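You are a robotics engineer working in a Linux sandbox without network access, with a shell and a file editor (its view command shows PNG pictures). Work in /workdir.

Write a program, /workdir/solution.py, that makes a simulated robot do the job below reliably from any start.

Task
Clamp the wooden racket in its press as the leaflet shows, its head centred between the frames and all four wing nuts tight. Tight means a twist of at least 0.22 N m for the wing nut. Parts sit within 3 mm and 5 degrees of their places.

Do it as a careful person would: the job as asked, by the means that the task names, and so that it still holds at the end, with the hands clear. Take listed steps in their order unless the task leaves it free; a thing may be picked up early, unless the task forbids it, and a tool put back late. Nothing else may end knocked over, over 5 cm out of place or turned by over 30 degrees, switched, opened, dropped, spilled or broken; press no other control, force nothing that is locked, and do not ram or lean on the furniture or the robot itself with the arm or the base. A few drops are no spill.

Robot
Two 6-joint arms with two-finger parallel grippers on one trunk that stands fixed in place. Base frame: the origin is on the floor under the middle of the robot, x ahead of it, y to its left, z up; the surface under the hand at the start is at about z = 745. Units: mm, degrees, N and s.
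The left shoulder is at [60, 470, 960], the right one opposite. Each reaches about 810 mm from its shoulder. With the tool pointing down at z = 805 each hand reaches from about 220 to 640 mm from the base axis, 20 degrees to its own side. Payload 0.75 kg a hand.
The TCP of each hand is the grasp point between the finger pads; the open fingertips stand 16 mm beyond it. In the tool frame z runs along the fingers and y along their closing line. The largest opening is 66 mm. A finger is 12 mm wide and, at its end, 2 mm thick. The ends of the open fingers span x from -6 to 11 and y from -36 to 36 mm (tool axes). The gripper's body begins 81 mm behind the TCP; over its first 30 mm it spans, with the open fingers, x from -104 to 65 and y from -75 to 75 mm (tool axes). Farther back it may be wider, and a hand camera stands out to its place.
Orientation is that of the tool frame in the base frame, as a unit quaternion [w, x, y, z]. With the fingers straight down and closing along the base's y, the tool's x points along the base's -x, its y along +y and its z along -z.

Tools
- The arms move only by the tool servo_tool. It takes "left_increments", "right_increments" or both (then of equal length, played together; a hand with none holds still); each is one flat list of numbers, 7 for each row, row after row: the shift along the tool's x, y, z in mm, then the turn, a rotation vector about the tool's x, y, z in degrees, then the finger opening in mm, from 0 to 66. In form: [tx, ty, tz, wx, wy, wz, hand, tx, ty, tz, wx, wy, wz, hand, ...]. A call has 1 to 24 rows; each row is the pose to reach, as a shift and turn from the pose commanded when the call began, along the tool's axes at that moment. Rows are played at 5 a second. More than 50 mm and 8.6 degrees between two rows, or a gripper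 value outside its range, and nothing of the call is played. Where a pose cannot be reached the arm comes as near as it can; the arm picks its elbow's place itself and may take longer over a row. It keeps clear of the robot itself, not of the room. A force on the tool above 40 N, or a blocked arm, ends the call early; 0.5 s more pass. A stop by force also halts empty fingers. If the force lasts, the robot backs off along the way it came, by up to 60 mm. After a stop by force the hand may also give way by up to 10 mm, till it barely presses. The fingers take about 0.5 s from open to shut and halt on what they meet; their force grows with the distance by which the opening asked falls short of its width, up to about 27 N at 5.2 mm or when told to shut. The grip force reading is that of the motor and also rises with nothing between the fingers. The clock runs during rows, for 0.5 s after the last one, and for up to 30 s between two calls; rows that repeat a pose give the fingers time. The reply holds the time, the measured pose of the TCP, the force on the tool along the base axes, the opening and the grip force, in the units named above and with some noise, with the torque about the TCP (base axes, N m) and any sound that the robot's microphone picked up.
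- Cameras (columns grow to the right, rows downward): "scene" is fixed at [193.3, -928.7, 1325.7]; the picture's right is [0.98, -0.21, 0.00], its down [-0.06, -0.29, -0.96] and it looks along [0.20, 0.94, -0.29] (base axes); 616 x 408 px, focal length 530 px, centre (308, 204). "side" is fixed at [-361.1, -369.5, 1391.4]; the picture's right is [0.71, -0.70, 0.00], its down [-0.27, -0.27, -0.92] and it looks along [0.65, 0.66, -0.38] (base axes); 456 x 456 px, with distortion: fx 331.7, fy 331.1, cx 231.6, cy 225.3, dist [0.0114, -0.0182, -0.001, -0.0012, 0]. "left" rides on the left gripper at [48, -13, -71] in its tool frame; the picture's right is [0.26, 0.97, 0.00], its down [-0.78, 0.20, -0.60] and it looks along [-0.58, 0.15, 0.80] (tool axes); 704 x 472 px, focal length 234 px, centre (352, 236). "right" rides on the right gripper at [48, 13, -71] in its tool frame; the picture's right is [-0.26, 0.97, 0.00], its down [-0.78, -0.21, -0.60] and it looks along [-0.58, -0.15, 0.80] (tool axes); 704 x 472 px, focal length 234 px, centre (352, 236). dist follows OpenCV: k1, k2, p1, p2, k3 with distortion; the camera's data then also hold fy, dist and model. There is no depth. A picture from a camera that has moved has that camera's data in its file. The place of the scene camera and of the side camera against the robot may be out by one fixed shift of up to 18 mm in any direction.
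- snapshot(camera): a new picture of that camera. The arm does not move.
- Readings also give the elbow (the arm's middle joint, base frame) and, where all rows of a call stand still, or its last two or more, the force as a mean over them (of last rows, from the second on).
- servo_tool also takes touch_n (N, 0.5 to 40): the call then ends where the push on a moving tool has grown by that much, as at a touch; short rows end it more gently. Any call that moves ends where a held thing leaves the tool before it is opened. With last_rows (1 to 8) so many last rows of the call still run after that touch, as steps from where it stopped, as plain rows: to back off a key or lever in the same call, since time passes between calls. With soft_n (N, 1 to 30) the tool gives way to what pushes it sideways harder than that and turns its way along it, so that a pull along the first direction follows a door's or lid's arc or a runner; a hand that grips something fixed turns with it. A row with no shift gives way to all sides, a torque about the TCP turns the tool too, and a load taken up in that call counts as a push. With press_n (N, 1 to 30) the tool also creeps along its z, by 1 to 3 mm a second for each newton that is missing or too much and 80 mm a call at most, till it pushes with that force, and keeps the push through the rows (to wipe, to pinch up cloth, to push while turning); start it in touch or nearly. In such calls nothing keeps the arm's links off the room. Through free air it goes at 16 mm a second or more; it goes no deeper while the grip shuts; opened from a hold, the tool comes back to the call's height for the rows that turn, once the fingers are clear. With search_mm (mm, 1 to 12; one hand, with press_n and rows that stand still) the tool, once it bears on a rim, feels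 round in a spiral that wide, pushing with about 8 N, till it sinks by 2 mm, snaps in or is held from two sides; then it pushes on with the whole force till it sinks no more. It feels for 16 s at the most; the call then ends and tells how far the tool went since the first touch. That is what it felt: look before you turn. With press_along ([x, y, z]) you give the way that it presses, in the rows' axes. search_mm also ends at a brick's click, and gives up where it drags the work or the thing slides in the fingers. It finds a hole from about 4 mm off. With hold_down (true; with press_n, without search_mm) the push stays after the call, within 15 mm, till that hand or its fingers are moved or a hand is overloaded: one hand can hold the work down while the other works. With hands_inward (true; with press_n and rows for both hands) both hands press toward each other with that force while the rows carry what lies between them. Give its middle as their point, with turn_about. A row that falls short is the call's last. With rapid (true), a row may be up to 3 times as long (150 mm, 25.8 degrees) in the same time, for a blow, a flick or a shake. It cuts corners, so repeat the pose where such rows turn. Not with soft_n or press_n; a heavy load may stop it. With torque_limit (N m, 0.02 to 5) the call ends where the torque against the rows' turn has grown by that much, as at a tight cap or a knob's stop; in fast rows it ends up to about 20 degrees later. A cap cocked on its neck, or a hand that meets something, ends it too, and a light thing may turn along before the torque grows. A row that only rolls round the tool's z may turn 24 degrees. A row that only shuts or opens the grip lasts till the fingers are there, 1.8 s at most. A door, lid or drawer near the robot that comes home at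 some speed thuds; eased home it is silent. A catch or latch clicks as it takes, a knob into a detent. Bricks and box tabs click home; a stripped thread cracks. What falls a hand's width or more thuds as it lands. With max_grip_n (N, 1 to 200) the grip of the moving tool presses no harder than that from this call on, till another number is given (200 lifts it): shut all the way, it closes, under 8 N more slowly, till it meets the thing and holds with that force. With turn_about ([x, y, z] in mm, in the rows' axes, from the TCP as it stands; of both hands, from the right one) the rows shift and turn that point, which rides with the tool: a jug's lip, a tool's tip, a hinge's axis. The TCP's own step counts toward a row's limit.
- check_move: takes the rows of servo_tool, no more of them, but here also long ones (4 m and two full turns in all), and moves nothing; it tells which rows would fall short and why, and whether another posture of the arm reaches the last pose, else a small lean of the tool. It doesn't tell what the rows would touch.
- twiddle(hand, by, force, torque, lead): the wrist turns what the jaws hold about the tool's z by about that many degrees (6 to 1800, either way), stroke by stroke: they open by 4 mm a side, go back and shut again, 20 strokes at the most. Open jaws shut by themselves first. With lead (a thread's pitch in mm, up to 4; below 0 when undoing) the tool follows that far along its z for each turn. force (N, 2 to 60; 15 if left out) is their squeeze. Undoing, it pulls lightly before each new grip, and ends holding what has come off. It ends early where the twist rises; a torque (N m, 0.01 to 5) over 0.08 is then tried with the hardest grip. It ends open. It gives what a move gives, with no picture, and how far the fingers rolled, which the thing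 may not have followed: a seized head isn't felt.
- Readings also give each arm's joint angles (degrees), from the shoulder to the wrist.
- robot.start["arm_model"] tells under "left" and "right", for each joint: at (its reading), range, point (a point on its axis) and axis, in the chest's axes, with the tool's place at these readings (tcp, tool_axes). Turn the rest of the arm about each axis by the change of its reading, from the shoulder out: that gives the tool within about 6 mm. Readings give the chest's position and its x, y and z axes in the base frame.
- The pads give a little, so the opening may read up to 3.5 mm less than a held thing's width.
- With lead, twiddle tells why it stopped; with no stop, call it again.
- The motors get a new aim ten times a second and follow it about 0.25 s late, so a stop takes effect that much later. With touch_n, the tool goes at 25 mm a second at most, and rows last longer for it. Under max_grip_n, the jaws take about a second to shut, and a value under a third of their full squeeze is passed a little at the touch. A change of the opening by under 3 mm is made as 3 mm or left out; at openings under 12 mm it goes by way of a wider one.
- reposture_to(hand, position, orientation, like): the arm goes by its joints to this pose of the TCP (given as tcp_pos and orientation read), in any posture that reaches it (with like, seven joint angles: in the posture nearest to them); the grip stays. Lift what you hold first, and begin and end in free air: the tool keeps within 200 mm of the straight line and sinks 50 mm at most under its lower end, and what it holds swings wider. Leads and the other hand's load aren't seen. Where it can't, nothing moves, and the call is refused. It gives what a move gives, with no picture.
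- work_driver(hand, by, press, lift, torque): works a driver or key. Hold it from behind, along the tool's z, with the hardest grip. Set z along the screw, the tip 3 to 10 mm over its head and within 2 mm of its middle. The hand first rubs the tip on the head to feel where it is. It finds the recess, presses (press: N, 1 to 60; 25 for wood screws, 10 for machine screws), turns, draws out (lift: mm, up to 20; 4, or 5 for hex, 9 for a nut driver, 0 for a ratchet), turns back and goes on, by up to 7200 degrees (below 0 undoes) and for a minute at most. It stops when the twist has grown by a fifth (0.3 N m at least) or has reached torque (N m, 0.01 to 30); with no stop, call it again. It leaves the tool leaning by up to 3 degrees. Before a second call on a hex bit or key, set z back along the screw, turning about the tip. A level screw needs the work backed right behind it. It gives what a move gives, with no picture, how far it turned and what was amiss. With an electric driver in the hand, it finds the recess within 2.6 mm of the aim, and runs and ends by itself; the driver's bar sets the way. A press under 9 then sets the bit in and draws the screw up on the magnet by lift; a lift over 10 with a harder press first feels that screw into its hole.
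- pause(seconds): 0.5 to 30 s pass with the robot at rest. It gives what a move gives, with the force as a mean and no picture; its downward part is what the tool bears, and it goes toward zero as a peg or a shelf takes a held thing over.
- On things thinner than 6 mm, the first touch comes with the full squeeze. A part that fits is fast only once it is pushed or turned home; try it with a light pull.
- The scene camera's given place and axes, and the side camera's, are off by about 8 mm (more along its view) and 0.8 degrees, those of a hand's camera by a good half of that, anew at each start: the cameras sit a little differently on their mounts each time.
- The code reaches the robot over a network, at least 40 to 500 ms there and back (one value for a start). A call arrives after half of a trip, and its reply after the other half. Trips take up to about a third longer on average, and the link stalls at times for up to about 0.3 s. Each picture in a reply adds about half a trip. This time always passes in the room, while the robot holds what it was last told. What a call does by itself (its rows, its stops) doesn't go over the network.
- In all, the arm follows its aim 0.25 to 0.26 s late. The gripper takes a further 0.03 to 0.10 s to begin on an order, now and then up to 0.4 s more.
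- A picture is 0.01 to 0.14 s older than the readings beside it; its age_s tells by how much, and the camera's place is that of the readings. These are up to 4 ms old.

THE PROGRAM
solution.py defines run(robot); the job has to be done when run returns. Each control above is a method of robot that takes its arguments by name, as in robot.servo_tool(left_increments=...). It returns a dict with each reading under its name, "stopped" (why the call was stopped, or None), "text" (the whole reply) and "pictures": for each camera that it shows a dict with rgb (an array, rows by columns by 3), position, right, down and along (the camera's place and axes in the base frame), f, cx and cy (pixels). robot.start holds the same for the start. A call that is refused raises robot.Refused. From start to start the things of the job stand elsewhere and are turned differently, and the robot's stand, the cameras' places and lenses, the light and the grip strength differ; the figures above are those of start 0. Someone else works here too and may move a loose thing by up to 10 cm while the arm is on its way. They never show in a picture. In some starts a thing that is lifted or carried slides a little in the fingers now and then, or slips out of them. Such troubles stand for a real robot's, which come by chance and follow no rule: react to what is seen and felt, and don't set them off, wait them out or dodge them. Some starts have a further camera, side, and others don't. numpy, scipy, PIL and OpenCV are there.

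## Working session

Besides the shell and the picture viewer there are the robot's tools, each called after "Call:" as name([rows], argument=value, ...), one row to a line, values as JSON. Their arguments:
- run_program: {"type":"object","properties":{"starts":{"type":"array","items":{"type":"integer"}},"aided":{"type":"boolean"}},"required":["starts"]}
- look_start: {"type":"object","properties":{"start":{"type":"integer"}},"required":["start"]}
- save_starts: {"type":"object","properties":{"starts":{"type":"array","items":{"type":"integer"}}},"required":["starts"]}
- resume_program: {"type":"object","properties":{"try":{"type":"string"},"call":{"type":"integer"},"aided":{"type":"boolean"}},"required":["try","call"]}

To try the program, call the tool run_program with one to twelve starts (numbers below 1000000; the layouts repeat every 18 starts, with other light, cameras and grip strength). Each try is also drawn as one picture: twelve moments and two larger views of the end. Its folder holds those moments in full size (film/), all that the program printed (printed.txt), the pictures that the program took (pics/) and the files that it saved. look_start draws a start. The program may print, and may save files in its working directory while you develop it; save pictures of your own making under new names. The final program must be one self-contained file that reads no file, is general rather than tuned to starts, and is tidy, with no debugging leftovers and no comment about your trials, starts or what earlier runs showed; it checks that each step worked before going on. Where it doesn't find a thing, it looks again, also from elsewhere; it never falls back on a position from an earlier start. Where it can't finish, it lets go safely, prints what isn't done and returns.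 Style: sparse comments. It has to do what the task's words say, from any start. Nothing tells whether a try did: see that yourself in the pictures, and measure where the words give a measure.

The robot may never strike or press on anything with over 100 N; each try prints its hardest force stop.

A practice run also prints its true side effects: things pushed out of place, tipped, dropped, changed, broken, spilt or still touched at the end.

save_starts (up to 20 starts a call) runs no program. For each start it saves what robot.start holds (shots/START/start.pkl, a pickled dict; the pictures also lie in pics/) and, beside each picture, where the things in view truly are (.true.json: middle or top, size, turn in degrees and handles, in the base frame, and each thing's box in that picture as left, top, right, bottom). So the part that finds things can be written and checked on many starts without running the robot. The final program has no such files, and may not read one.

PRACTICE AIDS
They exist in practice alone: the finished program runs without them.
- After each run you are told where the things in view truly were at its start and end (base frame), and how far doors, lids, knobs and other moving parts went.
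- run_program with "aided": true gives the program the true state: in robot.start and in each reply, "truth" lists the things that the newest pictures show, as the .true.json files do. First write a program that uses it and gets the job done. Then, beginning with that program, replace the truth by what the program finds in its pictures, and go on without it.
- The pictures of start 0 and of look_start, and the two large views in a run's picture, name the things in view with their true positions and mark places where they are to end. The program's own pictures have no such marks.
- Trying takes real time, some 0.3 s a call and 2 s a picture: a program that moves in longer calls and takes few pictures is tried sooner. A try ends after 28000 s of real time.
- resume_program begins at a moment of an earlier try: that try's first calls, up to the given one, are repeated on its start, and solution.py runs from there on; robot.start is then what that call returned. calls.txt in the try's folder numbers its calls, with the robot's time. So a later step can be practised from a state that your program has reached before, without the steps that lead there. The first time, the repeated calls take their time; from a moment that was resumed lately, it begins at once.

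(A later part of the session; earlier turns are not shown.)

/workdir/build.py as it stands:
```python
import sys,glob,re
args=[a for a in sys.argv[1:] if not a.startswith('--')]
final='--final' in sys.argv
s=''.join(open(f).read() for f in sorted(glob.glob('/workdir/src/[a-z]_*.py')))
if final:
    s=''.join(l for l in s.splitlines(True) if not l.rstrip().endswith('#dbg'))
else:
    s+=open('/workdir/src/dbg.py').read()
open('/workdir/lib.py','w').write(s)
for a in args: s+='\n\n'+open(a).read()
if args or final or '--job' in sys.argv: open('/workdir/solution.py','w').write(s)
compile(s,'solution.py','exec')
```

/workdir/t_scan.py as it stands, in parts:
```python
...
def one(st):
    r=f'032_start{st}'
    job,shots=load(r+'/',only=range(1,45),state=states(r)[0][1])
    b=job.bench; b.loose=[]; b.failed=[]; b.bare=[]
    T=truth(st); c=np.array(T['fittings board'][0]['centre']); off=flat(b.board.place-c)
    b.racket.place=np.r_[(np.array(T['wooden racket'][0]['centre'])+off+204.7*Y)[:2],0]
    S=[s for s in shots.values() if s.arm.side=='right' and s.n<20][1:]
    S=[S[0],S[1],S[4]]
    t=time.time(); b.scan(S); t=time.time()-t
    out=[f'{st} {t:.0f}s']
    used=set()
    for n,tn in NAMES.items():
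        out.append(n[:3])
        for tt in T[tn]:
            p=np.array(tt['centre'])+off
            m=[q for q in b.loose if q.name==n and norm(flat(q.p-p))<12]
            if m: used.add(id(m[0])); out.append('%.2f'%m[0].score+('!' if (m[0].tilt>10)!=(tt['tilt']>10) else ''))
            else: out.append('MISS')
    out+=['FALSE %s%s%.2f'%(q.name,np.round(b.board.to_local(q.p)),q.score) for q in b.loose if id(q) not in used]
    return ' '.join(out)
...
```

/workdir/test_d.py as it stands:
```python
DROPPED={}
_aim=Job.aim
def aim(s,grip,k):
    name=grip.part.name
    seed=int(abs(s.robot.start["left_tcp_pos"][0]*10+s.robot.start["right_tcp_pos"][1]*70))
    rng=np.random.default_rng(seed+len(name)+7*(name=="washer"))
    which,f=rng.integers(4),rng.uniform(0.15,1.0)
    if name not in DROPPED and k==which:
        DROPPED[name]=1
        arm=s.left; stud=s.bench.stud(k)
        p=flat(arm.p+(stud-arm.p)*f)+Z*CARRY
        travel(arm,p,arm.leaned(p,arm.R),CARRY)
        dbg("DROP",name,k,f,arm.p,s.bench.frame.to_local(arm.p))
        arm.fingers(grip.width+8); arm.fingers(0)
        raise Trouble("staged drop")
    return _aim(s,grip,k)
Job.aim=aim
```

```bash
cd /workdir && sed -i 's/    b=job.bench; b.loose=\[\]; b.failed=\[\]; b.bare=\[\]/    b=job.bench; b.loose=[]; b.failed=[]; b.bare=[]\n    for t in b.flats(): t.tipped=np.zeros(3)/' t_scan.py && time python3 t_scan.py; cat src/b_shot.py | sed -n 130,512p
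```

```text
    return np.stack([points, np.tile(unit(b - a), (count, 1)), np.tile(normal, (count, 1))])


def box(a, b, z):
    """Points along a rectangle."""
    corners = np.array([[a, b, z], [-a, b, z], [-a, -b, z], [a, -b, z]])
    return np.concatenate([np.linspace(p, q, int(norm(p - q) / 4) + 2) for p, q in zip(corners, np.roll(corners, 1, 0))])


def finger_outline(opening, eye):
    lines = []
    for side in (1, -1):
        def on(*point):
            return (np.array(point) + [0, opening / 2, 0]) * [1, side, 1]
        lines.append(segment(on(-2.43, 0.27, 13.1), on(-14.12, 3.57, -18.9), [-1, -side / 2, 0], 24))
        lines.append(segment(on(8.92, 3.21, 13.1), on(12.15, 10.32, -2.9), [1, side / 2, 0], 16))
        if opening / 2 - eye[1] * side > 15:
            lines.append(segment(on(0.5, 0, TIP), on(6.5, 0, TIP), [0, -side, 1], 8))
    return np.concatenate(lines, 1)


def placed(outline, p, R):
    turned = outline @ R.T
    turned[0] += p
    return turned


class Flat:
    """A flat thing of known outline; `place` is its x, y and yaw, `tipped` its rise and tilt if it lies on something."""
    turns = np.arange(-44, 45, 4.0)
    least_share = 0.5
    tipping = (20, 8, 8)

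    def __init__(self):
        self.place, self.z, self.tipped = None, TABLE, np.zeros(3)
        self.home = None

    def pose(self, place=None):
        x, y, yaw, rise, *tilt = np.r_[self.place, self.tipped] if place is None else np.r_[place, 0, 0, 0][:6]
        return np.array([x, y, self.z + rise]), rot(Z * yaw) @ rot([*tilt, 0])

    def to_world(self, points):
        p, R = self.pose()
        return np.asarray(points, float) @ R.T + p

    def to_local(self, points):
        p, R = self.pose()
        return (points - p) @ R

    def match(self, shot, reach):
        """Edge points that this thing shows in a picture, and the share of those expected."""
        outline = self.outline(self.to_local(shot.c))
        found, across, good, shown = shot.edges(placed(outline, *self.pose()), reach, self.edge)
        return (outline[0][good], found[good], across[good]), good.sum() / max(shown.sum(), 1)

    def misfit(self, shot, match, place=None, camera=None):
        p, R = self.pose(place)
        points, found, across = match
        return ((shot.project(points @ R.T + p, camera) - found) * across).sum(1) + self.halo

    def track(self, shots, reaches=(10, 5, 3), spread=(8, 8, 3)):
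        """Refines the place from pictures; gives the share of its outline that they bear out, or 0."""
        known = self.place, self.tipped
        x = start = np.concatenate(known)[:len(spread)]
        for reach in reaches:
            matches = [self.match(shot, reach) for shot in shots]
            if sum(len(m[0]) for m, _ in matches) < 25:
                break

            def residuals(place):
                return np.concatenate([self.misfit(s, m, place) for s, (m, _) in zip(shots, matches)])
            x, doubt = refine(residuals, x, spread, max(0.5, reach / 5), 3, start)
            self.place, self.tipped = x[:3], np.r_[x, 0, 0, 0][3:6]
        else:
            share = np.mean(np.abs(residuals(x)) < 1.2) * np.mean([share for _, share in matches])
            dbg("track", type(self).__name__, x, x - start, share, doubt) if len(x) == 3 else 0  #dbg
            if share >= self.least_share:
                return share
        self.place, self.tipped = known
        return 0

    def settle(self, shots, other):
        """Finds it where it may have come down askew on the `other` thing; tells whether it shows."""
        self.z, fits = TABLE, [(0, self.place, np.zeros(3))]
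        for place in [self.place] + self.candidates(shots, self.place[2] + self.turns):
            for spreads in [(0, 0, 0), (0.7, 0, 0), (2.2, 0, 0), (1.2, 0, 1.5), (1.2, 0, -1.5), (1.2, 1.1, 0), (1.2, -1.1, 0)]:
                self.place, self.tipped = place, np.multiply(spreads, self.tipping)
                share = self.track(shots, (20, 12, 7, 4, 3), (25, 25, 10, *self.tipping))
                if self.tipped[0] > (6 if norm((self.place - other.place)[:2]) < 100 else -6):
                    fits.append((share, self.place, self.tipped))
        share, self.place, self.tipped = max(fits, key=lambda fit: fit[0])
        dbg("settle", self.name, self.place, self.tipped, np.sort([f[0] for f in fits])[::-1][:6])  #dbg
        return share > 0

    def confirmed(self, shot):
        return True

    def unmoved(self, shot):
        """Whether its landmark shows where it should, and not beside that."""
        shares = []
        for points in self.LANDMARK:
            uv = shot.project(self.to_world(points))
            seen = shot.sees(uv)
            shares.append((self.marked(shot.sample(shot.rgb, uv) + 4) & seen).sum() / max(seen.sum(), 1))
        dbg("unmoved", self.name, np.array(shares))  #dbg
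        return shares[0] > 0.35 > max(shares[1:])

    def candidates(self, shots, yaws):
        """Likely places, best first, from matching the thing's plan against a map of the table."""
        cell, corner = 4.0, np.array([0.0, -620.0])
        grid = np.dstack([*(np.mgrid[:260, :410] * cell + corner[:, None, None]), np.full((260, 410), self.z + 9)])
        evidence, weight = np.zeros((2, 260, 410), np.float32)
        for shot in shots:
            uv = shot.project(grid)
            seen = shot.sees(uv) * (300 / norm(grid - shot.c)) ** 6
            evidence += seen * np.where(self.coloured(shot.sample(shot.rgb, uv) + 4), 1, -1)
            weight += seen
        evidence = evidence / (weight + 1e-3)
        plan = np.dstack([*(np.mgrid[-45:46, -45:46] * cell), np.zeros((91, 91))])
        scores = []
        for yaw in yaws:
            inside = self.covers(plan @ rot(Z * yaw)).astype(np.uint8)
            around = cv2.dilate(inside, np.ones((9, 9))) - inside
            template = np.float32(inside / inside.sum() - 0.7 * around / around.sum())
            scores.append(cv2.filter2D(evidence, -1, template, borderType=cv2.BORDER_CONSTANT) / 1.7)
        scores, found = np.array(scores), []
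        while len(found) < 3 and scores.max() > 0.3:
            k, i, j = np.unravel_index(scores.argmax(), scores.shape)
            found.append(np.array([*grid[i, j, :2], yaws[k]]))
            dbg("candidate", type(self).__name__, found[-1], scores.max())  #dbg
            scores[:, norm(grid - grid[i, j]) < 170] = 0
        return found


class Board(Flat):
    name = "fittings board"
    HALF = np.array([95.0, 112.5])
    FELT = np.array([89.4, 107.0])
    TOP = 9.0
    RAIL = 17.0
    edge = staticmethod(felt_edge)
    halo = -0.1

    def outline(self, eye):
        a, b = self.FELT
        sides = [segment([s * a, 4 - b, self.TOP], [s * a, b - 4, self.TOP], X * s, 50) for s in (1, -1)]
        ends = [segment([4 - a, s * b, self.TOP], [a - 4, s * b, self.TOP], Y * s, 42) for s in (1, -1)]
        return np.concatenate(sides + ends, 1)

    def covers(self, points):
        return (np.abs(points[..., :2]) < self.FELT).all(-1)

    def level(self, point):
        x, y = np.abs(point[:2])
        return self.RAIL if x < 5.5 and y < 101 else self.TOP if x < self.HALF[0] and y < self.HALF[1] else None

    def skyline(self):
        return np.concatenate([box(x, self.HALF[1], self.TOP) for x in (95, 70, 45, 20)]
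                              + [box(*self.HALF, 4), box(5, 100, self.RAIL), box(2, 100, self.RAIL)])

    @staticmethod
    def coloured(rgb):
        return (redness(rgb) < -0.2) & (rgb[..., 1] > 1.08 * rgb[..., 2])


class Frame(Flat):
    """The studded frame. Its y axis points to the wide end."""
    name = "studded frame"
    STUDS = np.array([[98.0, 118, 0], [-98, 118, 0], [77, -118, 0], [-77, -118, 0]])
    THICK = 10.0
    STUD_TOP = 46.0
    covered = False
    edge = staticmethod(wood_edge)
    halo = -0.1

    @staticmethod
    def middle(y):
        return 87.5 + y * 21 / 236

    def sides(self):
        mid = self.middle
        yield [-110, 133], [110, 133], Y
        yield [-89, -133], [89, -133], -Y
        yield [-78, 103], [78, 103], -Y
        yield [-60, -103], [60, -103], Y
        for s in (1, -1):
            yield [s * 113, 106], [s * 113, 130], X * s
            yield [s * 92, -106], [s * 92, -130], X * s
            for out in (1, -1):
                yield [s * (mid(-99) + 15.06 * out), -99], [s * (mid(99) + 15.06 * out), 99], unit([s, -0.089, 0]) * out

    def outline(self, eye):
        sides = [((eye[:2] - a) @ normal[:2] / eye[2], a, b, normal) for a, b, normal in self.sides()]
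        if self.covered:
            sides = sorted((side for side in sides if side[3][:2] @ side[1] > 0), key=lambda side: -side[0])
            sides = sides[:1] + [side for side in sides[1:] if side[0] > 0.2]
        lines = []
        for facing, a, b, normal in sides:
            z = 0.75 if facing > 0 else self.THICK - 0.75
            lines.append(segment([*a, z], [*b, z], normal, int(norm(np.subtract(a, b)) / 4) + 2))
        return np.concatenate(lines, 1)

    def covers(self, points):
        x, y = np.abs(points[..., 0]), points[..., 1]
        return (np.abs(y) < 133) & (x < self.middle(y) + 15) & ((np.abs(y) > 103) | (x > self.middle(y) - 15))

    def level(self, point):
        return self.THICK if self.covers(point) else None

    def rails(self):
        return np.concatenate([np.linspace([*a, self.THICK], [*b, self.THICK], 40) for a, b, _ in self.sides()])

    def skyline(self):
        return np.concatenate([self.rails()] + [self.STUDS + Z * z for z in range(16, 47, 5)])

    @staticmethod
    def coloured(rgb):
        return (redness(rgb) > 0.17) & (warmth(rgb) > 0.25)

    def barred(self, shot):
        """Whether wood runs across the frame's opening."""
        grid = np.dstack([*np.meshgrid(np.linspace(-45, 45, 10), np.linspace(-36, 36, 25)), np.full((25, 10), 20.0)])
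        uv = shot.project(self.to_world(grid))
        seen = shot.sees(uv)
        wood = self.coloured(shot.sample(shot.rgb, uv) + 4) & seen
        return (wood.sum(1) / np.maximum(seen.sum(1), 4)).max() > 0.7

    def confirmed(self, shot):
        return self.barred(shot) == self.covered


class TopFrame(Frame):
    name = "top frame"
    BAR = np.array([98.0, 12.5, 28.0])
    turns = np.arange(-180, 180, 4.0)
    LANDMARK = [np.linspace([a, -28, 10], [b, -28, 10], 10) for a, b in ((74, 96), (38, 56), (106, 124))]
    marked = staticmethod(Frame.coloured)

    @property
    def least_share(self):
        """On the press, half of its outline has wood behind it."""
        return 0.5 if self.z == TABLE else 0.37

    def level(self, point):
        return self.BAR[2] if (np.abs(point[:2]) < self.BAR[:2]).all() else super().level(point)

    def skyline(self):
        return np.concatenate([self.rails(), box(*self.BAR), box(*self.BAR - 9 * Z)])

    def confirmed(self, shot):
        return self.barred(shot)

    def hides(self, points, eye):
        points, eye = self.to_local(points), self.to_local(eye)
        rays = (eye - points) / (eye - points)[:, 2:]
        return np.any([self.covers(points + rays * (z - points[:, 2:]) + margin)
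                       for z in (0, self.THICK) for margin in circle(1.5, 0, 6)], 0)


class Racket(Flat):
    """Its origin is the middle of the head's underside, its y axis points away from the handle."""
    name = "racket"
    TUBE = np.array([3.83, 5.35])
    edge = staticmethod(rim_edge)
    halo = 0.0
    least_share = 0.36
    tipping = (20, 0.4, 8)
    cover = None
    LANDMARK = [np.linspace([-9, y, 11], [9, y, 11], 12) for y in (-365, -325, -410)]

    @staticmethod
    def radius(a):
        """From the head's middle to the middle of its rim, at an angle from the tip."""
        oval = 1 / np.hypot(np.sin(a) / 96.87, np.cos(a) / 124.84)
        return (oval + np.sin(2 * a) ** 2 * (3.33 + 2.42 * np.cos(a) + 1.75 * np.cos(2 * a))
                + 0.53 * np.sin(a) ** 2 * np.cos(a))

    def rim(self, a):
        return np.c_[self.radius(a) * np.sin(a), self.radius(a) * np.cos(a), np.full(len(a), self.TUBE[1])]

    def pose(self, place=None):
        """Outside the frame, it is tipped by its thick handle, which rests on the table."""
        p, R = super().pose(place)
        return (p + 0.9 * Z, R @ rot(X * ((p[2] - TABLE) / 9.3 - 0.72))) if self.z == TABLE else (p, R)

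    def outline(self, eye):
        a = np.radians(np.arange(-154, 154.1, 0.7) if self.cover else np.arange(-146, 147, 2.5))
        rim = self.rim(a)
        tangents = unit(self.rim(a + 0.01) - self.rim(a - 0.01))
        lines = []
        for side in (1, -1):
            normals = side * unit(np.cross(tangents, rim - eye))
            stretched = normals * self.TUBE[[0, 0, 1]]
            lines.append(np.stack([rim + unit(stretched) * self.TUBE[[0, 0, 1]], tangents, normals]))
        lines = np.concatenate(lines, 1)
        return lines[:, ~self.cover.hides(self.to_world(lines[0]), self.to_world(eye))] if self.cover else lines

    def match(self, shot, reach):
        """Seen from beyond its tip, the red cone before the handle adds to the rim."""
        rim, share = super().match(shot, reach)
        if abs(self.to_local(shot.c)[0]) > 60 or self.z == TABLE:
            return rim, share
        grid = np.dstack([*np.meshgrid(np.arange(-60, 61.0), np.linspace(-360, -395, 50)), np.full((50, 121), 5.35)])
        uv = shot.project(self.to_world(grid))
        red = ramp(redness(shot.sample(shot.rgb, uv) + 4), 0.4, 0.6) * shot.sees(uv)
        width = red.sum(1, keepdims=True)
        cone = grid[:, 60], (uv * red[..., None]).sum(1) / (width + 1e-6), unit(uv[:, -1] - uv[:, 0])
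        return [np.concatenate([a, b[np.abs(width[:, 0] - 24) < 20]]) for a, b in zip(rim, cone)], share

    def covers(self, points):
        return np.abs(norm(points[..., :2]) - self.radius(np.arctan2(points[..., 0], points[..., 1]))) < 4.5

    def level(self, point):
        return 6.0 if norm(point[:2]) < self.radius(np.arctan2(point[0], point[1])) else None

    def skyline(self):
        return np.concatenate([self.rim(np.radians(np.arange(0, 360, 2))) + 5 * Z, box(3, 110, 9) - 235 * Y,
                               box(15, 90, 8) - 450 * Y, box(8, 90, 20) - 450 * Y])

    @staticmethod
    def coloured(rgb):
        return (np.abs(redness(rgb) - 0.27) < 0.16) & (warmth(rgb) > 0.4)

    @staticmethod
    def marked(rgb):
        """The red cone between shaft and handle."""
        return redness(rgb) > 0.6


def together(things, shots, reaches=(7, 4, 3, 3)):
    """Places things that lie on one another, letting each camera be a little off; tells whether all of them show."""
    eyes, count = [shot.c for shot in shots], len(things)
    x = start = np.concatenate([thing.place for thing in things] + [np.zeros(3)] * len(shots))
    sigma = [6, 6, 2] * count + [1.5] * 3 * len(shots)

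    def misfits(x):
        x = x.reshape(-1, 3)
        return [np.concatenate([thing.misfit(shot, match, place, (eye + shift, shot.C))
                                for shot, (match, _), eye, shift in zip(shots, row, eyes, x[count:])])
                for thing, row, place in zip(things, matches, x)]
    for reach in reaches:
        matches = [[thing.match(shot, reach) for shot in shots] for thing in things]
        x, doubt = refine(lambda x: np.concatenate(misfits(x)), x, sigma, max(0.5, reach / 5), 3, start)
        for thing, place in zip(things, x.reshape(-1, 3)):
            thing.place = place
        for shot, eye, shift in zip(shots, eyes, x.reshape(-1, 3)[count:]):
            shot.c = eye + shift
    shares = [(np.abs(r) < 1.2).sum() / max(len(r), 40) * np.mean([share for _, share in row])
              for r, row in zip(misfits(x), matches)]
    dbg("together", np.array(shares), x[3 * count:], [len(r) for r in misfits(x)])  #dbg
    return min(shares) > 0.25


def calibrate(arm, views, finger_shots, reaches=(8, 4, 3)):
    """Finds the arm's errors from (shot, thing) views and its own fingers."""
    things = list(dict.fromkeys(thing for _, thing in views))
    sigma = np.r_[0.01, 1, 1, 3, 3, 4, [0.12] * 6, [4] * 3, [0.5] * 3, 0.01, 0.01, 3, 0.6, 0.6, 0.01,
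                  [30, 30, 10] * len(things)]
    for reach in reaches:
        for shot in [shot for shot, _ in views] + finger_shots:
            shot.update()
        matches = [thing.match(shot, reach)[0] for shot, thing in views]
        tips = []
        for shot in finger_shots:
            outline = finger_outline(shot.opening, shot.mount()[0])
            found, across, good, _ = shot.edges(outline, reach, dark_edge, shot.mount())
            tips.append((shot, outline[0][good], found[good], across[good]))

        def misfits(x):
            places = dict(zip(things, x[24:].reshape(-1, 3)))
            return ([thing.misfit(shot, match, places[thing], shot.camera(x))
                     for (shot, thing), match in zip(views, matches)]
                    + [((shot.project(points, shot.mount(x)) - found) * across).sum(1)
                       for shot, points, found, across in tips])
        start = np.concatenate([np.zeros(24)] + [thing.place for thing in things])
        x, _ = refine(lambda x: np.concatenate(misfits(x)), np.r_[arm.errors, start[24:]], sigma,
                      max(0.5, reach / 5), 3, start)
        arm.correct(x[:24])
        for thing, place in zip(things, x[24:].reshape(-1, 3)):
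            thing.place = place
    for shot in [shot for shot, _ in views] + finger_shots:
        shot.update()
    return [int((np.abs(r) < 0.8).sum()) / max(len(r), 30) for r in misfits(x)]multiprocessing.pool.RemoteTraceback: 
"""
Traceback (most recent call last):
  File "/workdir/t_scan.py", line 14, in one
    t=time.time(); b.scan(S); t=time.time()-t
                   ~~~~~~^^^
  File "/workdir/lib.py", line 1249, in scan
    if shot in witnesses(p) and self.may_lie(p) and not settled:
                                ~~~~~~~~~~~~^^^
  File "/workdir/lib.py", line 1265, in may_lie
    x, y, _ = self.racket.to_local(p)
              ~~~~~~~~~~~~~~~~~~~~^^^
  File "/workdir/lib.py", line 520, in to_local
    p, R = self.pose()
           ~~~~~~~~~^^
  File "/workdir/lib.py", line 756, in pose
    p, R = super().pose(place)
           ~~~~~~~~~~~~^^^^^^^
  File "/workdir/lib.py", line 512, in pose
    x, y, yaw, rise, *tilt = np.r_[self.place, self.tipped] if place is None else np.r_[place, 0, 0, 0][:6]
                                               ^^^^^^^^^^^
AttributeError: 'Racket' object has no attribute 'tipped'
"""

The above exception was the direct cause of the following exception:

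Traceback (most recent call last):
  File "/workdir/t_scan.py", line 27, in <module>
    for o in Pool(2).map(one,[0,1,2,3,5,7,9,10,12,13,16,17]): print(o)
             ~~~~~~~~~~~^^^^^^^^^^^^^^^^^^^^^^^^^^^^^^^^^^^^
AttributeError: 'Racket' object has no attribute 'tipped'

real	0m1.555s
user	0m2.625s
sys	0m0.251s
```

```bash
cd /workdir && sed -i 's/    for t in b.flats(): t.tipped=np.zeros(3)/    for t in (b.board,b.frame,b.top,b.racket): t.tipped=np.zeros(3)/' t_scan.py && time python3 t_scan.py 2>&1 | tail -14
```

```text
0 4s spa 0.85 0.71 0.85 0.85 was 0.73 0.67 0.69 0.64 win 0.47 0.48 0.48 0.70
1 6s spa 0.66 0.85 0.69 0.64 was 0.79 0.78 0.78 0.75 win 0.50 0.43 0.61 0.51
2 5s spa 0.62 0.76 0.76 0.77 was 0.63 0.62 0.64 0.60 win 0.63 0.48 0.43 0.45
3 7s spa 0.63 0.68 0.63 0.80 was 0.72 0.70 0.73 0.68 win 0.48 0.48 0.48 0.51
5 4s spa 0.67 0.79 0.67 0.86 was 0.69 0.63 0.67 0.61 win 0.54 0.65 0.44 0.47
7 7s spa 0.68 0.81 0.65 0.64 was 0.64 0.59 0.65 0.60 win 0.61 0.46 0.45 0.50
9 6s spa 0.76 0.70 0.85 0.70 was 0.74 0.66 0.75 0.65 win 0.45 0.60 0.48 0.62
10 4s spa 0.84 0.66 0.80 0.67 was 0.74 0.71 0.72 0.68 win 0.45 0.68 0.47 0.48
12 6s spa 0.67 0.72 0.65 0.64 was 0.68 0.70 0.70 0.69 win 0.47 0.44 0.55 0.47
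13 5s spa 0.70 0.76 0.67 0.85 was 0.61 0.54 0.54 0.53 win 0.46 0.53 0.46 0.62
16 4s spa 0.86 0.75 0.70 0.76 was 0.68 0.66 0.68 0.61 win 0.50 0.50 0.48 0.52
17 4s spa 0.81 0.70 0.74 0.85 was 0.70 0.61 0.70 0.56 win 0.47 0.44 0.45 0.44
real	0m34.438s
user	1m4.137s
sys	0m0.758s
```

```bash
cd /workdir && python3 build.py test_d.py && cp -r src src_040
```

```text
(no output)
```

Call:
run_program(starts=[0,2,3,5,8,9,13,15,16,4], aided=true)

```text
start 0: the program ran to its end; ended at 2493 s after 1438 calls; force stops 0; side effects: none; picture: runs/040_start0/film.png
truly, at the start (base frame, mm): studded press frame middle [531.0, 320.0, 768.0], turned -90.0 degrees; wooden racket middle [381.0, 436.0, 756.0], turned -90.0 degrees; top press frame middle [630.0, 680.0, 759.0], turned -89.0 degrees; black spacer middle [511.0, 23.0, 750.0], turned -54.0 degrees; steel washer middle [376.0, 42.0, 763.0], turned 87.0 degrees; black spacer middle [328.0, 27.0, 759.0], turned 45.0 degrees; steel washer middle [372.0, -14.0, 763.0], turned 87.0 degrees; black spacer middle [505.0, -34.0, 750.0], turned -88.0 degrees; steel washer middle [369.0, -69.0, 763.0], turned 87.0 degrees; black spacer middle [532.0, -111.0, 750.0], turned -14.0 degrees; steel washer middle [366.0, -125.0, 763.0], turned 87.0 degrees; wing nut middle [433.0, 39.0, 764.0], turned 177.0 degrees; wing nut middle [430.0, -17.0, 764.0], turned 177.0 degrees; wing nut middle [427.0, -73.0, 764.0], turned 177.0 degrees; wing nut middle [443.0, -137.0, 761.0], turned -76.0 degrees; fittings board middle [371.0, -41.0, 753.0], turned -93.0 degrees
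truly, at the end (base frame, mm): studded press frame middle [533.0, 328.0, 768.0], turned -93.0 degrees; wooden racket middle [524.0, 123.0, 760.0], turned -92.0 degrees; top press frame middle [533.0, 329.0, 780.0], turned -93.0 degrees; black spacer middle [441.0, 450.0, 760.0], turned 11.0 degrees; steel washer middle [636.0, 441.0, 777.0], turned 119.0 degrees; black spacer middle [636.0, 440.0, 760.0], turned 98.0 degrees; steel washer middle [441.0, 451.0, 777.0], turned -174.0 degrees; black spacer middle [603.0, 206.0, 760.0], turned -40.0 degrees; steel washer middle [603.0, 206.0, 777.0], turned 117.0 degrees; black spacer middle [450.0, 214.0, 760.0], turned 26.0 degrees; steel washer middle [449.0, 214.0, 777.0], turned 121.0 degrees; wing nut middle [637.0, 440.0, 788.0], turned 114.0 degrees; wing nut middle [441.0, 450.0, 788.0], turned 9.0 degrees; wing nut middle [603.0, 206.0, 789.0], turned 14.0 degrees; wing nut middle [450.0, 214.0, 789.0], turned -113.0 degrees; white butt cap middle [521.0, -489.0, 760.0], turned -90.0 degrees

start 2: the program ran to its end; ended at 3260 s after 1756 calls; force stops 0; side effects: none; picture: runs/040_start2/film.png
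truly, at the start (base frame, mm): studded press frame middle [510.0, 258.0, 768.0], turned -91.0 degrees; wooden racket middle [362.0, 376.0, 756.0], turned -91.0 degrees; top press frame middle [698.0, 599.0, 759.0], turned -80.0 degrees; black spacer middle [319.0, -180.0, 759.0], turned -130.0 degrees; steel washer middle [357.0, -10.0, 763.0], turned 91.0 degrees; black spacer middle [485.0, -100.0, 750.0], turned -60.0 degrees; steel washer middle [358.0, -66.0, 763.0], turned 91.0 degrees; black spacer middle [487.0, -20.0, 750.0], turned 152.0 degrees; steel washer middle [360.0, -122.0, 763.0], turned 91.0 degrees; black spacer middle [522.0, -143.0, 750.0], turned -120.0 degrees; steel washer middle [361.0, -178.0, 763.0], turned 91.0 degrees; wing nut middle [418.0, -22.0, 761.0], turned 145.0 degrees; wing nut middle [416.0, -64.0, 764.0], turned -179.0 degrees; wing nut middle [418.0, -120.0, 764.0], turned -179.0 degrees; wing nut middle [419.0, -176.0, 764.0], turned -179.0 degrees; fittings board middle [359.0, -94.0, 753.0], turned -89.0 degrees
truly, at the end (base frame, mm): studded press frame middle [506.0, 265.0, 768.0], turned -92.0 degrees; wooden racket middle [502.0, 60.0, 760.0], turned -91.0 degrees; top press frame middle [506.0, 266.0, 780.0], turned -92.0 degrees; black spacer middle [425.0, 150.0, 760.0], turned -140.0 degrees; steel washer middle [608.0, 378.0, 777.0], turned 176.0 degrees; black spacer middle [413.0, 386.0, 760.0], turned 1.0 degrees; steel washer middle [413.0, 387.0, 777.0], turned -21.0 degrees; black spacer middle [609.0, 378.0, 760.0], turned -175.0 degrees; steel washer middle [578.0, 144.0, 777.0], turned 135.0 degrees; black spacer middle [579.0, 144.0, 760.0], turned -60.0 degrees; steel washer middle [424.0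, 150.0, 777.0], turned 125.0 degrees; wing nut middle [413.0, 386.0, 788.0], turned 0.0 degrees; wing nut middle [609.0, 379.0, 788.0], turned -68.0 degrees; wing nut middle [425.0, 150.0, 789.0], turned 66.0 degrees; wing nut middle [579.0, 144.0, 789.0], turned 16.0 degrees; red scrap tray middle [541.0, -425.0, 759.0], turned -90.0 degrees

start 3: the program ran to its end; ended at 3350 s after 1298 calls; force stops 0; side effects: none; picture: runs/040_start3/film.png
truly, at the start (base frame, mm): studded press frame middle [470.0, 164.0, 768.0], turned -91.0 degrees; wooden racket middle [322.0, 283.0, 756.0], turned -91.0 degrees; top press frame middle [601.0, 472.0, 759.0], turned -99.0 degrees; black spacer middle [285.0, -167.0, 759.0], turned -18.0 degrees; steel washer middle [331.0, -127.0, 763.0], turned 93.0 degrees; black spacer middle [426.0, -128.0, 759.0], turned 64.0 degrees; steel washer middle [334.0, -183.0, 763.0], turned 93.0 degrees; black spacer middle [281.0, -268.0, 759.0], turned 124.0 degrees; steel washer middle [337.0, -239.0, 763.0], turned 93.0 degrees; black spacer middle [477.0, -181.0, 750.0], turned 49.0 degrees; steel washer middle [340.0, -295.0, 763.0], turned 93.0 degrees; wing nut middle [389.0, -124.0, 764.0], turned -177.0 degrees; wing nut middle [392.0, -180.0, 764.0], turned -177.0 degrees; wing nut middle [395.0, -236.0, 764.0], turned -177.0 degrees; wing nut middle [398.0, -292.0, 764.0], turned -177.0 degrees; fittings board middle [336.0, -211.0, 753.0], turned -87.0 degrees
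truly, at the end (base frame, mm): studded press frame middle [469.0, 155.0, 768.0], turned -91.0 degrees; wooden racket middle [462.0, -49.0, 760.0], turned -92.0 degrees; top press frame middle [470.0, 155.0, 780.0], turned -91.0 degrees; black spacer middle [570.0, 271.0, 760.0], turned 111.0 degrees; steel washer middle [570.0, 271.0, 777.0], turned 143.0 degrees; black spacer middle [373.0, 275.0, 760.0], turned 128.0 degrees; steel washer middle [348.0, 170.0, 746.0], turned 94.0 degrees; black spacer middle [389.0, 40.0, 760.0], turned 142.0 degrees; steel washer middle [374.0, 275.0, 777.0], turned 78.0 degrees; black spacer middle [543.0, 35.0, 760.0], turned 92.0 degrees; steel washer middle [543.0, 36.0, 777.0], turned 111.0 degrees; wing nut middle [392.0, -129.0, 764.0], turned -178.0 degrees; wing nut middle [394.0, -185.0, 764.0], turned -178.0 degrees; wing nut middle [396.0, -241.0, 764.0], turned -178.0 degrees; wing nut middle [398.0, -297.0, 764.0], turned -178.0 degrees; fittings board middle [337.0, -215.0, 753.0], turned -88.0 degrees
Gave up, as no washer could be taken. Not done: the washers, the wing nuts, tightening, sliding the press back, the last check.

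start 5: the program ran to its end; ended at 2654 s after 1439 calls; force stops 0; side effects: none; picture: runs/040_start5/film.png
truly, at the start (base frame, mm): studded press frame middle [471.0, 312.0, 768.0], turned -91.0 degrees; wooden racket middle [324.0, 432.0, 756.0], turned -91.0 degrees; top press frame middle [571.0, 635.0, 759.0], turned -90.0 degrees; black spacer middle [290.0, 29.0, 759.0], turned 3.0 degrees; steel washer middle [326.0, 39.0, 763.0], turned 90.0 degrees; black spacer middle [462.0, 15.0, 750.0], turned -136.0 degrees; steel washer middle [326.0, -17.0, 763.0], turned 90.0 degrees; black spacer middle [279.0, -15.0, 759.0], turned -156.0 degrees; steel washer middle [326.0, -73.0, 763.0], turned 90.0 degrees; black spacer middle [467.0, -45.0, 750.0], turned 99.0 degrees; steel washer middle [326.0, -129.0, 763.0], turned 90.0 degrees; wing nut middle [406.0, 33.0, 761.0], turned -134.0 degrees; wing nut middle [402.0, -27.0, 761.0], turned 113.0 degrees; wing nut middle [384.0, -73.0, 764.0], turned 180.0 degrees; wing nut middle [384.0, -129.0, 764.0], turned 180.0 degrees; fittings board middle [326.0, -45.0, 753.0], turned -90.0 degrees
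truly, at the end (base frame, mm): studded press frame middle [478.0, 317.0, 768.0], turned -95.0 degrees; wooden racket middle [459.0, 115.0, 760.0], turned -95.0 degrees; top press frame middle [477.0, 319.0, 780.0], turned -95.0 degrees; black spacer middle [587.0, 426.0, 760.0], turned 67.0 degrees; steel washer middle [586.0, 426.0, 777.0], turned 169.0 degrees; black spacer middle [544.0, 192.0, 760.0], turned -148.0 degrees; steel washer middle [392.0, 445.0, 777.0], turned 155.0 degrees; black spacer middle [392.0, 444.0, 760.0], turned -109.0 degrees; steel washer middle [543.0, 193.0, 777.0], turned 52.0 degrees; black spacer middle [391.0, 207.0, 760.0], turned 85.0 degrees; steel washer middle [390.0, 208.0, 777.0], turned 89.0 degrees; wing nut middle [392.0, 444.0, 788.0], turned -3.0 degrees; wing nut middle [391.0, 207.0, 789.0], turned 59.0 degrees; wing nut middle [587.0, 426.0, 788.0], turned -83.0 degrees; wing nut middle [544.0, 193.0, 789.0], turned 7.0 degrees; red scrap tray middle [491.0, -375.0, 759.0], turned -90.0 degrees

start 8: the program ran to its end; ended at 2289 s after 1370 calls; force stops 0; side effects: none; picture: runs/040_start8/film.png
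truly, at the start (base frame, mm): studded press frame middle [470.0, 359.0, 768.0], turned -89.0 degrees; wooden racket middle [317.0, 471.0, 756.0], turned -89.0 degrees; top press frame middle [591.0, 729.0, 759.0], turned -82.0 degrees; black spacer middle [432.0, 58.0, 750.0], turned -114.0 degrees; steel washer middle [326.0, 89.0, 763.0], turned 90.0 degrees; black spacer middle [476.0, 56.0, 750.0], turned 48.0 degrees; steel washer middle [326.0, 33.0, 763.0], turned 90.0 degrees; black spacer middle [400.0, -91.0, 759.0], turned -6.0 degrees; steel washer middle [326.0, -23.0, 763.0], turned 90.0 degrees; black spacer middle [469.0, -19.0, 750.0], turned 102.0 degrees; steel washer middle [326.0, -79.0, 763.0], turned 90.0 degrees; wing nut middle [384.0, 89.0, 764.0], turned -180.0 degrees; wing nut middle [384.0, 33.0, 764.0], turned -180.0 degrees; wing nut middle [384.0, -23.0, 764.0], turned 180.0 degrees; wing nut middle [396.0, -58.0, 761.0], turned 10.0 degrees; fittings board middle [326.0, 5.0, 753.0], turned -90.0 degrees
truly, at the end (base frame, mm): studded press frame middle [485.0, 363.0, 768.0], turned -97.0 degrees; wooden racket middle [462.0, 160.0, 760.0], turned -96.0 degrees; top press frame middle [486.0, 364.0, 780.0], turned -97.0 degrees; black spacer middle [596.0, 469.0, 760.0], turned -81.0 degrees; steel washer middle [595.0, 470.0, 777.0], turned 162.0 degrees; black spacer middle [395.0, 255.0, 760.0], turned -52.0 degrees; steel washer middle [402.0, 492.0, 777.0], turned 173.0 degrees; black spacer middle [548.0, 237.0, 760.0], turned 21.0 degrees; steel washer middle [547.0, 237.0, 777.0], turned 60.0 degrees; black spacer middle [402.0, 492.0, 760.0], turned 93.0 degrees; steel washer middle [394.0, 256.0, 777.0], turned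 138.0 degrees; wing nut middle [596.0, 469.0, 788.0], turned 105.0 degrees; wing nut middle [401.0, 492.0, 788.0], turned -175.0 degrees; wing nut middle [548.0, 237.0, 789.0], turned 10.0 degrees; wing nut middle [395.0, 255.0, 789.0], turned -119.0 degrees; white butt cap middle [471.0, -439.0, 760.0], turned -90.0 degrees

start 9: the program ran to its end; ended at 3216 s after 1104 calls; force stops 0; side effects: pr spacer0 on the floor; picture: runs/040_start9/film.png
truly, at the start (base frame, mm): studded press frame middle [524.0, 266.0, 768.0], turned -89.0 degrees; wooden racket middle [373.0, 380.0, 756.0], turned -89.0 degrees; top press frame middle [638.0, 607.0, 759.0], turned -80.0 degrees; black spacer middle [475.0, -22.0, 755.0], turned 124.0 degrees; steel washer middle [373.0, -21.0, 763.0], turned 95.0 degrees; black spacer middle [318.0, -64.0, 759.0], turned 109.0 degrees; steel washer middle [378.0, -77.0, 763.0], turned 95.0 degrees; black spacer middle [518.0, -38.0, 750.0], turned 86.0 degrees; steel washer middle [383.0, -133.0, 763.0], turned 95.0 degrees; black spacer middle [328.0, -194.0, 759.0], turned 95.0 degrees; steel washer middle [388.0, -189.0, 763.0], turned 95.0 degrees; wing nut middle [431.0, -16.0, 764.0], turned -175.0 degrees; wing nut middle [444.0, -74.0, 761.0], turned 56.0 degrees; wing nut middle [441.0, -128.0, 764.0], turned -175.0 degrees; wing nut middle [465.0, -176.0, 761.0], turned -47.0 degrees; fittings board middle [381.0, -105.0, 753.0], turned -85.0 degrees
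truly, at the end (base frame, mm): studded press frame middle [526.0, 264.0, 768.0], turned -89.0 degrees; wooden racket middle [373.0, 380.0, 756.0], turned -89.0 degrees; top press frame middle [638.0, 607.0, 759.0], turned -80.0 degrees; black spacer middle [635.0, 1777.0, 9.0], turned 51.0 degrees; steel washer middle [372.0, -22.0, 763.0], turned 95.0 degrees; black spacer middle [622.0, 383.0, 760.0], turned 159.0 degrees; steel washer middle [377.0, -78.0, 763.0], turned 95.0 degrees; black spacer middle [426.0, 381.0, 760.0], turned 152.0 degrees; steel washer middle [383.0, -133.0, 763.0], turned 95.0 degrees; black spacer middle [604.0, 147.0, 760.0], turned 71.0 degrees; steel washer middle [388.0, -189.0, 763.0], turned 95.0 degrees; wing nut middle [430.0, -17.0, 764.0], turned -175.0 degrees; wing nut middle [442.0, -76.0, 761.0], turned 56.0 degrees; wing nut middle [440.0, -128.0, 764.0], turned -175.0 degrees; wing nut middle [463.0, -175.0, 761.0], turned -47.0 degrees; red scrap tray middle [541.0, -425.0, 759.0], turned -90.0 degrees
Gave up, as no further spacer was found. Not done: the spacers, the racket, the top frame, the washers, the wing nuts, tightening, sliding the press back, the last check.

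start 13: the program ran to its end; ended at 3409 s after 1587 calls; force stops 0; side effects: none; picture: runs/040_start13/film.png
truly, at the start (base frame, mm): studded press frame middle [458.0, 218.0, 768.0], turned -89.0 degrees; wooden racket middle [307.0, 333.0, 756.0], turned -89.0 degrees; top press frame middle [598.0, 540.0, 759.0], turned -74.0 degrees; black spacer middle [427.0, -67.0, 755.0], turned 15.0 degrees; steel washer middle [326.0, -61.0, 763.0], turned 90.0 degrees; black spacer middle [480.0, -94.0, 750.0], turned 161.0 degrees; steel washer middle [326.0, -117.0, 763.0], turned 90.0 degrees; black spacer middle [281.0, -130.0, 759.0], turned -175.0 degrees; steel washer middle [326.0, -173.0, 763.0], turned 90.0 degrees; black spacer middle [475.0, -148.0, 750.0], turned 176.0 degrees; steel washer middle [326.0, -229.0, 763.0], turned 90.0 degrees; wing nut middle [384.0, -61.0, 764.0], turned -180.0 degrees; wing nut middle [375.0, -135.0, 761.0], turned -126.0 degrees; wing nut middle [384.0, -173.0, 764.0], turned 180.0 degrees; wing nut middle [376.0, -238.0, 761.0], turned -89.0 degrees; fittings board middle [326.0, -145.0, 753.0], turned -90.0 degrees
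truly, at the end (base frame, mm): studded press frame middle [460.0, 226.0, 768.0], turned -92.0 degrees; wooden racket middle [448.0, 21.0, 760.0], turned -93.0 degrees; top press frame middle [459.0, 227.0, 780.0], turned -92.0 degrees; black spacer middle [379.0, 111.0, 760.0], turned 55.0 degrees; steel washer middle [562.0, 341.0, 777.0], turned 179.0 degrees; black spacer middle [366.0, 347.0, 760.0], turned 173.0 degrees; steel washer middle [366.0, 348.0, 777.0], turned 118.0 degrees; black spacer middle [562.0, 341.0, 760.0], turned -117.0 degrees; steel washer middle [533.0, 106.0, 777.0], turned 99.0 degrees; black spacer middle [533.0, 105.0, 760.0], turned -145.0 degrees; steel washer middle [379.0, 112.0, 777.0], turned 120.0 degrees; wing nut middle [562.0, 341.0, 788.0], turned -78.0 degrees; wing nut middle [533.0, 106.0, 789.0], turned -156.0 degrees; wing nut middle [366.0, 348.0, 788.0], turned -7.0 degrees; wing nut middle [379.0, 111.0, 789.0], turned -123.0 degrees; red scrap tray middle [491.0, -475.0, 759.0], turned -90.0 degrees

start 15: the program ran to its end; ended at 1668 s after 896 calls; force stops 0; side effects: none; picture: runs/040_start15/film.png
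truly, at the start (base frame, mm): studded press frame middle [519.0, 257.0, 768.0], turned -90.0 degrees; wooden racket middle [369.0, 372.0, 756.0], turned -90.0 degrees; top press frame middle [693.0, 570.0, 759.0], turned -89.0 degrees; black spacer middle [489.0, -7.0, 750.0], turned -170.0 degrees; steel washer middle [376.0, -11.0, 763.0], turned 90.0 degrees; black spacer middle [483.0, -151.0, 750.0], turned 178.0 degrees; steel washer middle [376.0, -67.0, 763.0], turned 90.0 degrees; black spacer middle [332.0, -95.0, 759.0], turned -172.0 degrees; steel washer middle [376.0, -123.0, 763.0], turned 90.0 degrees; black spacer middle [316.0, -149.0, 759.0], turned 15.0 degrees; steel washer middle [376.0, -179.0, 763.0], turned 90.0 degrees; wing nut middle [434.0, -11.0, 764.0], turned -180.0 degrees; wing nut middle [434.0, -67.0, 764.0], turned -180.0 degrees; wing nut middle [434.0, -123.0, 764.0], turned -180.0 degrees; wing nut middle [434.0, -179.0, 764.0], turned -180.0 degrees; fittings board middle [376.0, -95.0, 753.0], turned -90.0 degrees
truly, at the end (base frame, mm): studded press frame middle [525.0, 256.0, 768.0], turned -89.0 degrees; wooden racket middle [527.0, 51.0, 760.0], turned -89.0 degrees; top press frame middle [526.0, 254.0, 780.0], turned -89.0 degrees; black spacer middle [425.0, 373.0, 760.0], turned 143.0 degrees; steel washer middle [621.0, 375.0, 777.0], turned -172.0 degrees; black spacer middle [449.0, 137.0, 760.0], turned -165.0 degrees; steel washer middle [426.0, 372.0, 777.0], turned 150.0 degrees; black spacer middle [621.0, 375.0, 760.0], turned -121.0 degrees; steel washer middle [604.0, 138.0, 777.0], turned 133.0 degrees; black spacer middle [604.0, 139.0, 760.0], turned 43.0 degrees; steel washer middle [443.0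, 111.0, 746.0], turned 76.0 degrees; wing nut middle [434.0, -11.0, 764.0], turned 180.0 degrees; wing nut middle [434.0, -67.0, 764.0], turned 180.0 degrees; wing nut middle [434.0, -123.0, 764.0], turned 180.0 degrees; wing nut middle [434.0, -179.0, 764.0], turned 180.0 degrees; red scrap tray middle [541.0, -425.0, 759.0], turned -90.0 degrees
Gave up, as the washer does not lie as it seemed. Not done: the washers, the wing nuts, tightening, sliding the press back, the last check.

start 16: the program ran to its end; ended at 2792 s after 1621 calls; force stops 0; side effects: none; picture: runs/040_start16/film.png
truly, at the start (base frame, mm): studded press frame middle [531.0, 220.0, 768.0], turned -90.0 degrees; wooden racket middle [381.0, 336.0, 756.0], turned -90.0 degrees; top press frame middle [663.0, 570.0, 759.0], turned -97.0 degrees; black spacer middle [515.0, -144.0, 750.0], turned 127.0 degrees; steel washer middle [377.0, -73.0, 763.0], turned 87.0 degrees; black spacer middle [472.0, -185.0, 755.0], turned 78.0 degrees; steel washer middle [374.0, -129.0, 763.0], turned 87.0 degrees; black spacer middle [318.0, -80.0, 759.0], turned -132.0 degrees; steel washer middle [371.0, -185.0, 763.0], turned 87.0 degrees; black spacer middle [519.0, -65.0, 750.0], turned -114.0 degrees; steel washer middle [368.0, -241.0, 763.0], turned 87.0 degrees; wing nut middle [435.0, -77.0, 764.0], turned 177.0 degrees; wing nut middle [432.0, -132.0, 764.0], turned 177.0 degrees; wing nut middle [429.0, -188.0, 764.0], turned 177.0 degrees; wing nut middle [426.0, -244.0, 764.0], turned 177.0 degrees; fittings board middle [372.0, -157.0, 753.0], turned -93.0 degrees
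truly, at the end (base frame, mm): studded press frame middle [536.0, 218.0, 768.0], turned -92.0 degrees; wooden racket middle [528.0, 13.0, 760.0], turned -92.0 degrees; top press frame middle [535.0, 219.0, 780.0], turned -92.0 degrees; steel washer middle [637.0, 333.0, 777.0], turned -28.0 degrees; steel washer middle [441.0, 339.0, 777.0], turned 132.0 degrees; steel washer middle [610.0, 98.0, 777.0], turned -129.0 degrees; steel washer middle [457.0, 102.0, 777.0], turned 122.0 degrees; wing nut middle [638.0, 333.0, 788.0], turned -66.0 degrees; wing nut middle [442.0, 338.0, 788.0], turned 19.0 degrees; wing nut middle [610.0, 97.0, 789.0], turned 19.0 degrees; wing nut middle [456.0, 102.0, 789.0], turned 60.0 degrees; red scrap tray middle [541.0, -475.0, 759.0], turned -90.0 degrees; fittings board middle [371.0, -157.0, 753.0], turned -93.0 degrees; white butt cap middle [521.0, -589.0, 760.0], turned -90.0 degrees

start 4: the program ran to its end; ended at 2715 s after 1557 calls; force stops 0; side effects: none; picture: runs/040_start4/film.png
truly, at the start (base frame, mm): studded press frame middle [481.0, 209.0, 768.0], turned -91.0 degrees; wooden racket middle [333.0, 327.0, 756.0], turned -91.0 degrees; top press frame middle [632.0, 547.0, 759.0], turned -114.0 degrees; black spacer middle [284.0, -79.0, 759.0], turned 46.0 degrees; steel washer middle [326.0, -61.0, 763.0], turned 90.0 degrees; black spacer middle [428.0, -219.0, 755.0], turned -98.0 degrees; steel washer middle [326.0, -117.0, 763.0], turned 90.0 degrees; black spacer middle [427.0, -114.0, 754.0], turned -79.0 degrees; steel washer middle [326.0, -173.0, 763.0], turned 90.0 degrees; black spacer middle [278.0, -117.0, 759.0], turned 7.0 degrees; steel washer middle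 [326.0, -229.0, 763.0], turned 90.0 degrees; wing nut middle [369.0, -57.0, 761.0], turned -101.0 degrees; wing nut middle [384.0, -117.0, 764.0], turned -180.0 degrees; wing nut middle [384.0, -173.0, 764.0], turned -180.0 degrees; wing nut middle [384.0, -229.0, 764.0], turned -180.0 degrees; fittings board middle [326.0, -145.0, 753.0], turned -90.0 degrees
truly, at the end (base frame, mm): studded press frame middle [488.0, 206.0, 768.0], turned -91.0 degrees; wooden racket middle [485.0, 1.0, 760.0], turned -91.0 degrees; top press frame middle [487.0, 208.0, 780.0], turned -91.0 degrees; black spacer middle [588.0, 322.0, 760.0], turned 116.0 degrees; steel washer middle [588.0, 323.0, 777.0], turned 126.0 degrees; black spacer middle [410.0, 89.0, 760.0], turned -98.0 degrees; steel washer middle [392.0, 326.0, 777.0], turned 120.0 degrees; black spacer middle [564.0, 86.0, 760.0], turned 18.0 degrees; steel washer middle [563.0, 87.0, 777.0], turned 127.0 degrees; black spacer middle [392.0, 326.0, 760.0], turned 147.0 degrees; steel washer middle [409.0, 90.0, 777.0], turned 116.0 degrees; wing nut middle [563.0, 87.0, 789.0], turned -166.0 degrees; wing nut middle [588.0, 322.0, 788.0], turned -70.0 degrees; wing nut middle [392.0, 326.0, 788.0], turned -5.0 degrees; wing nut middle [409.0, 90.0, 789.0], turned 59.0 degrees; red scrap tray middle [491.0, -475.0, 759.0], turned -90.0 degrees
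```

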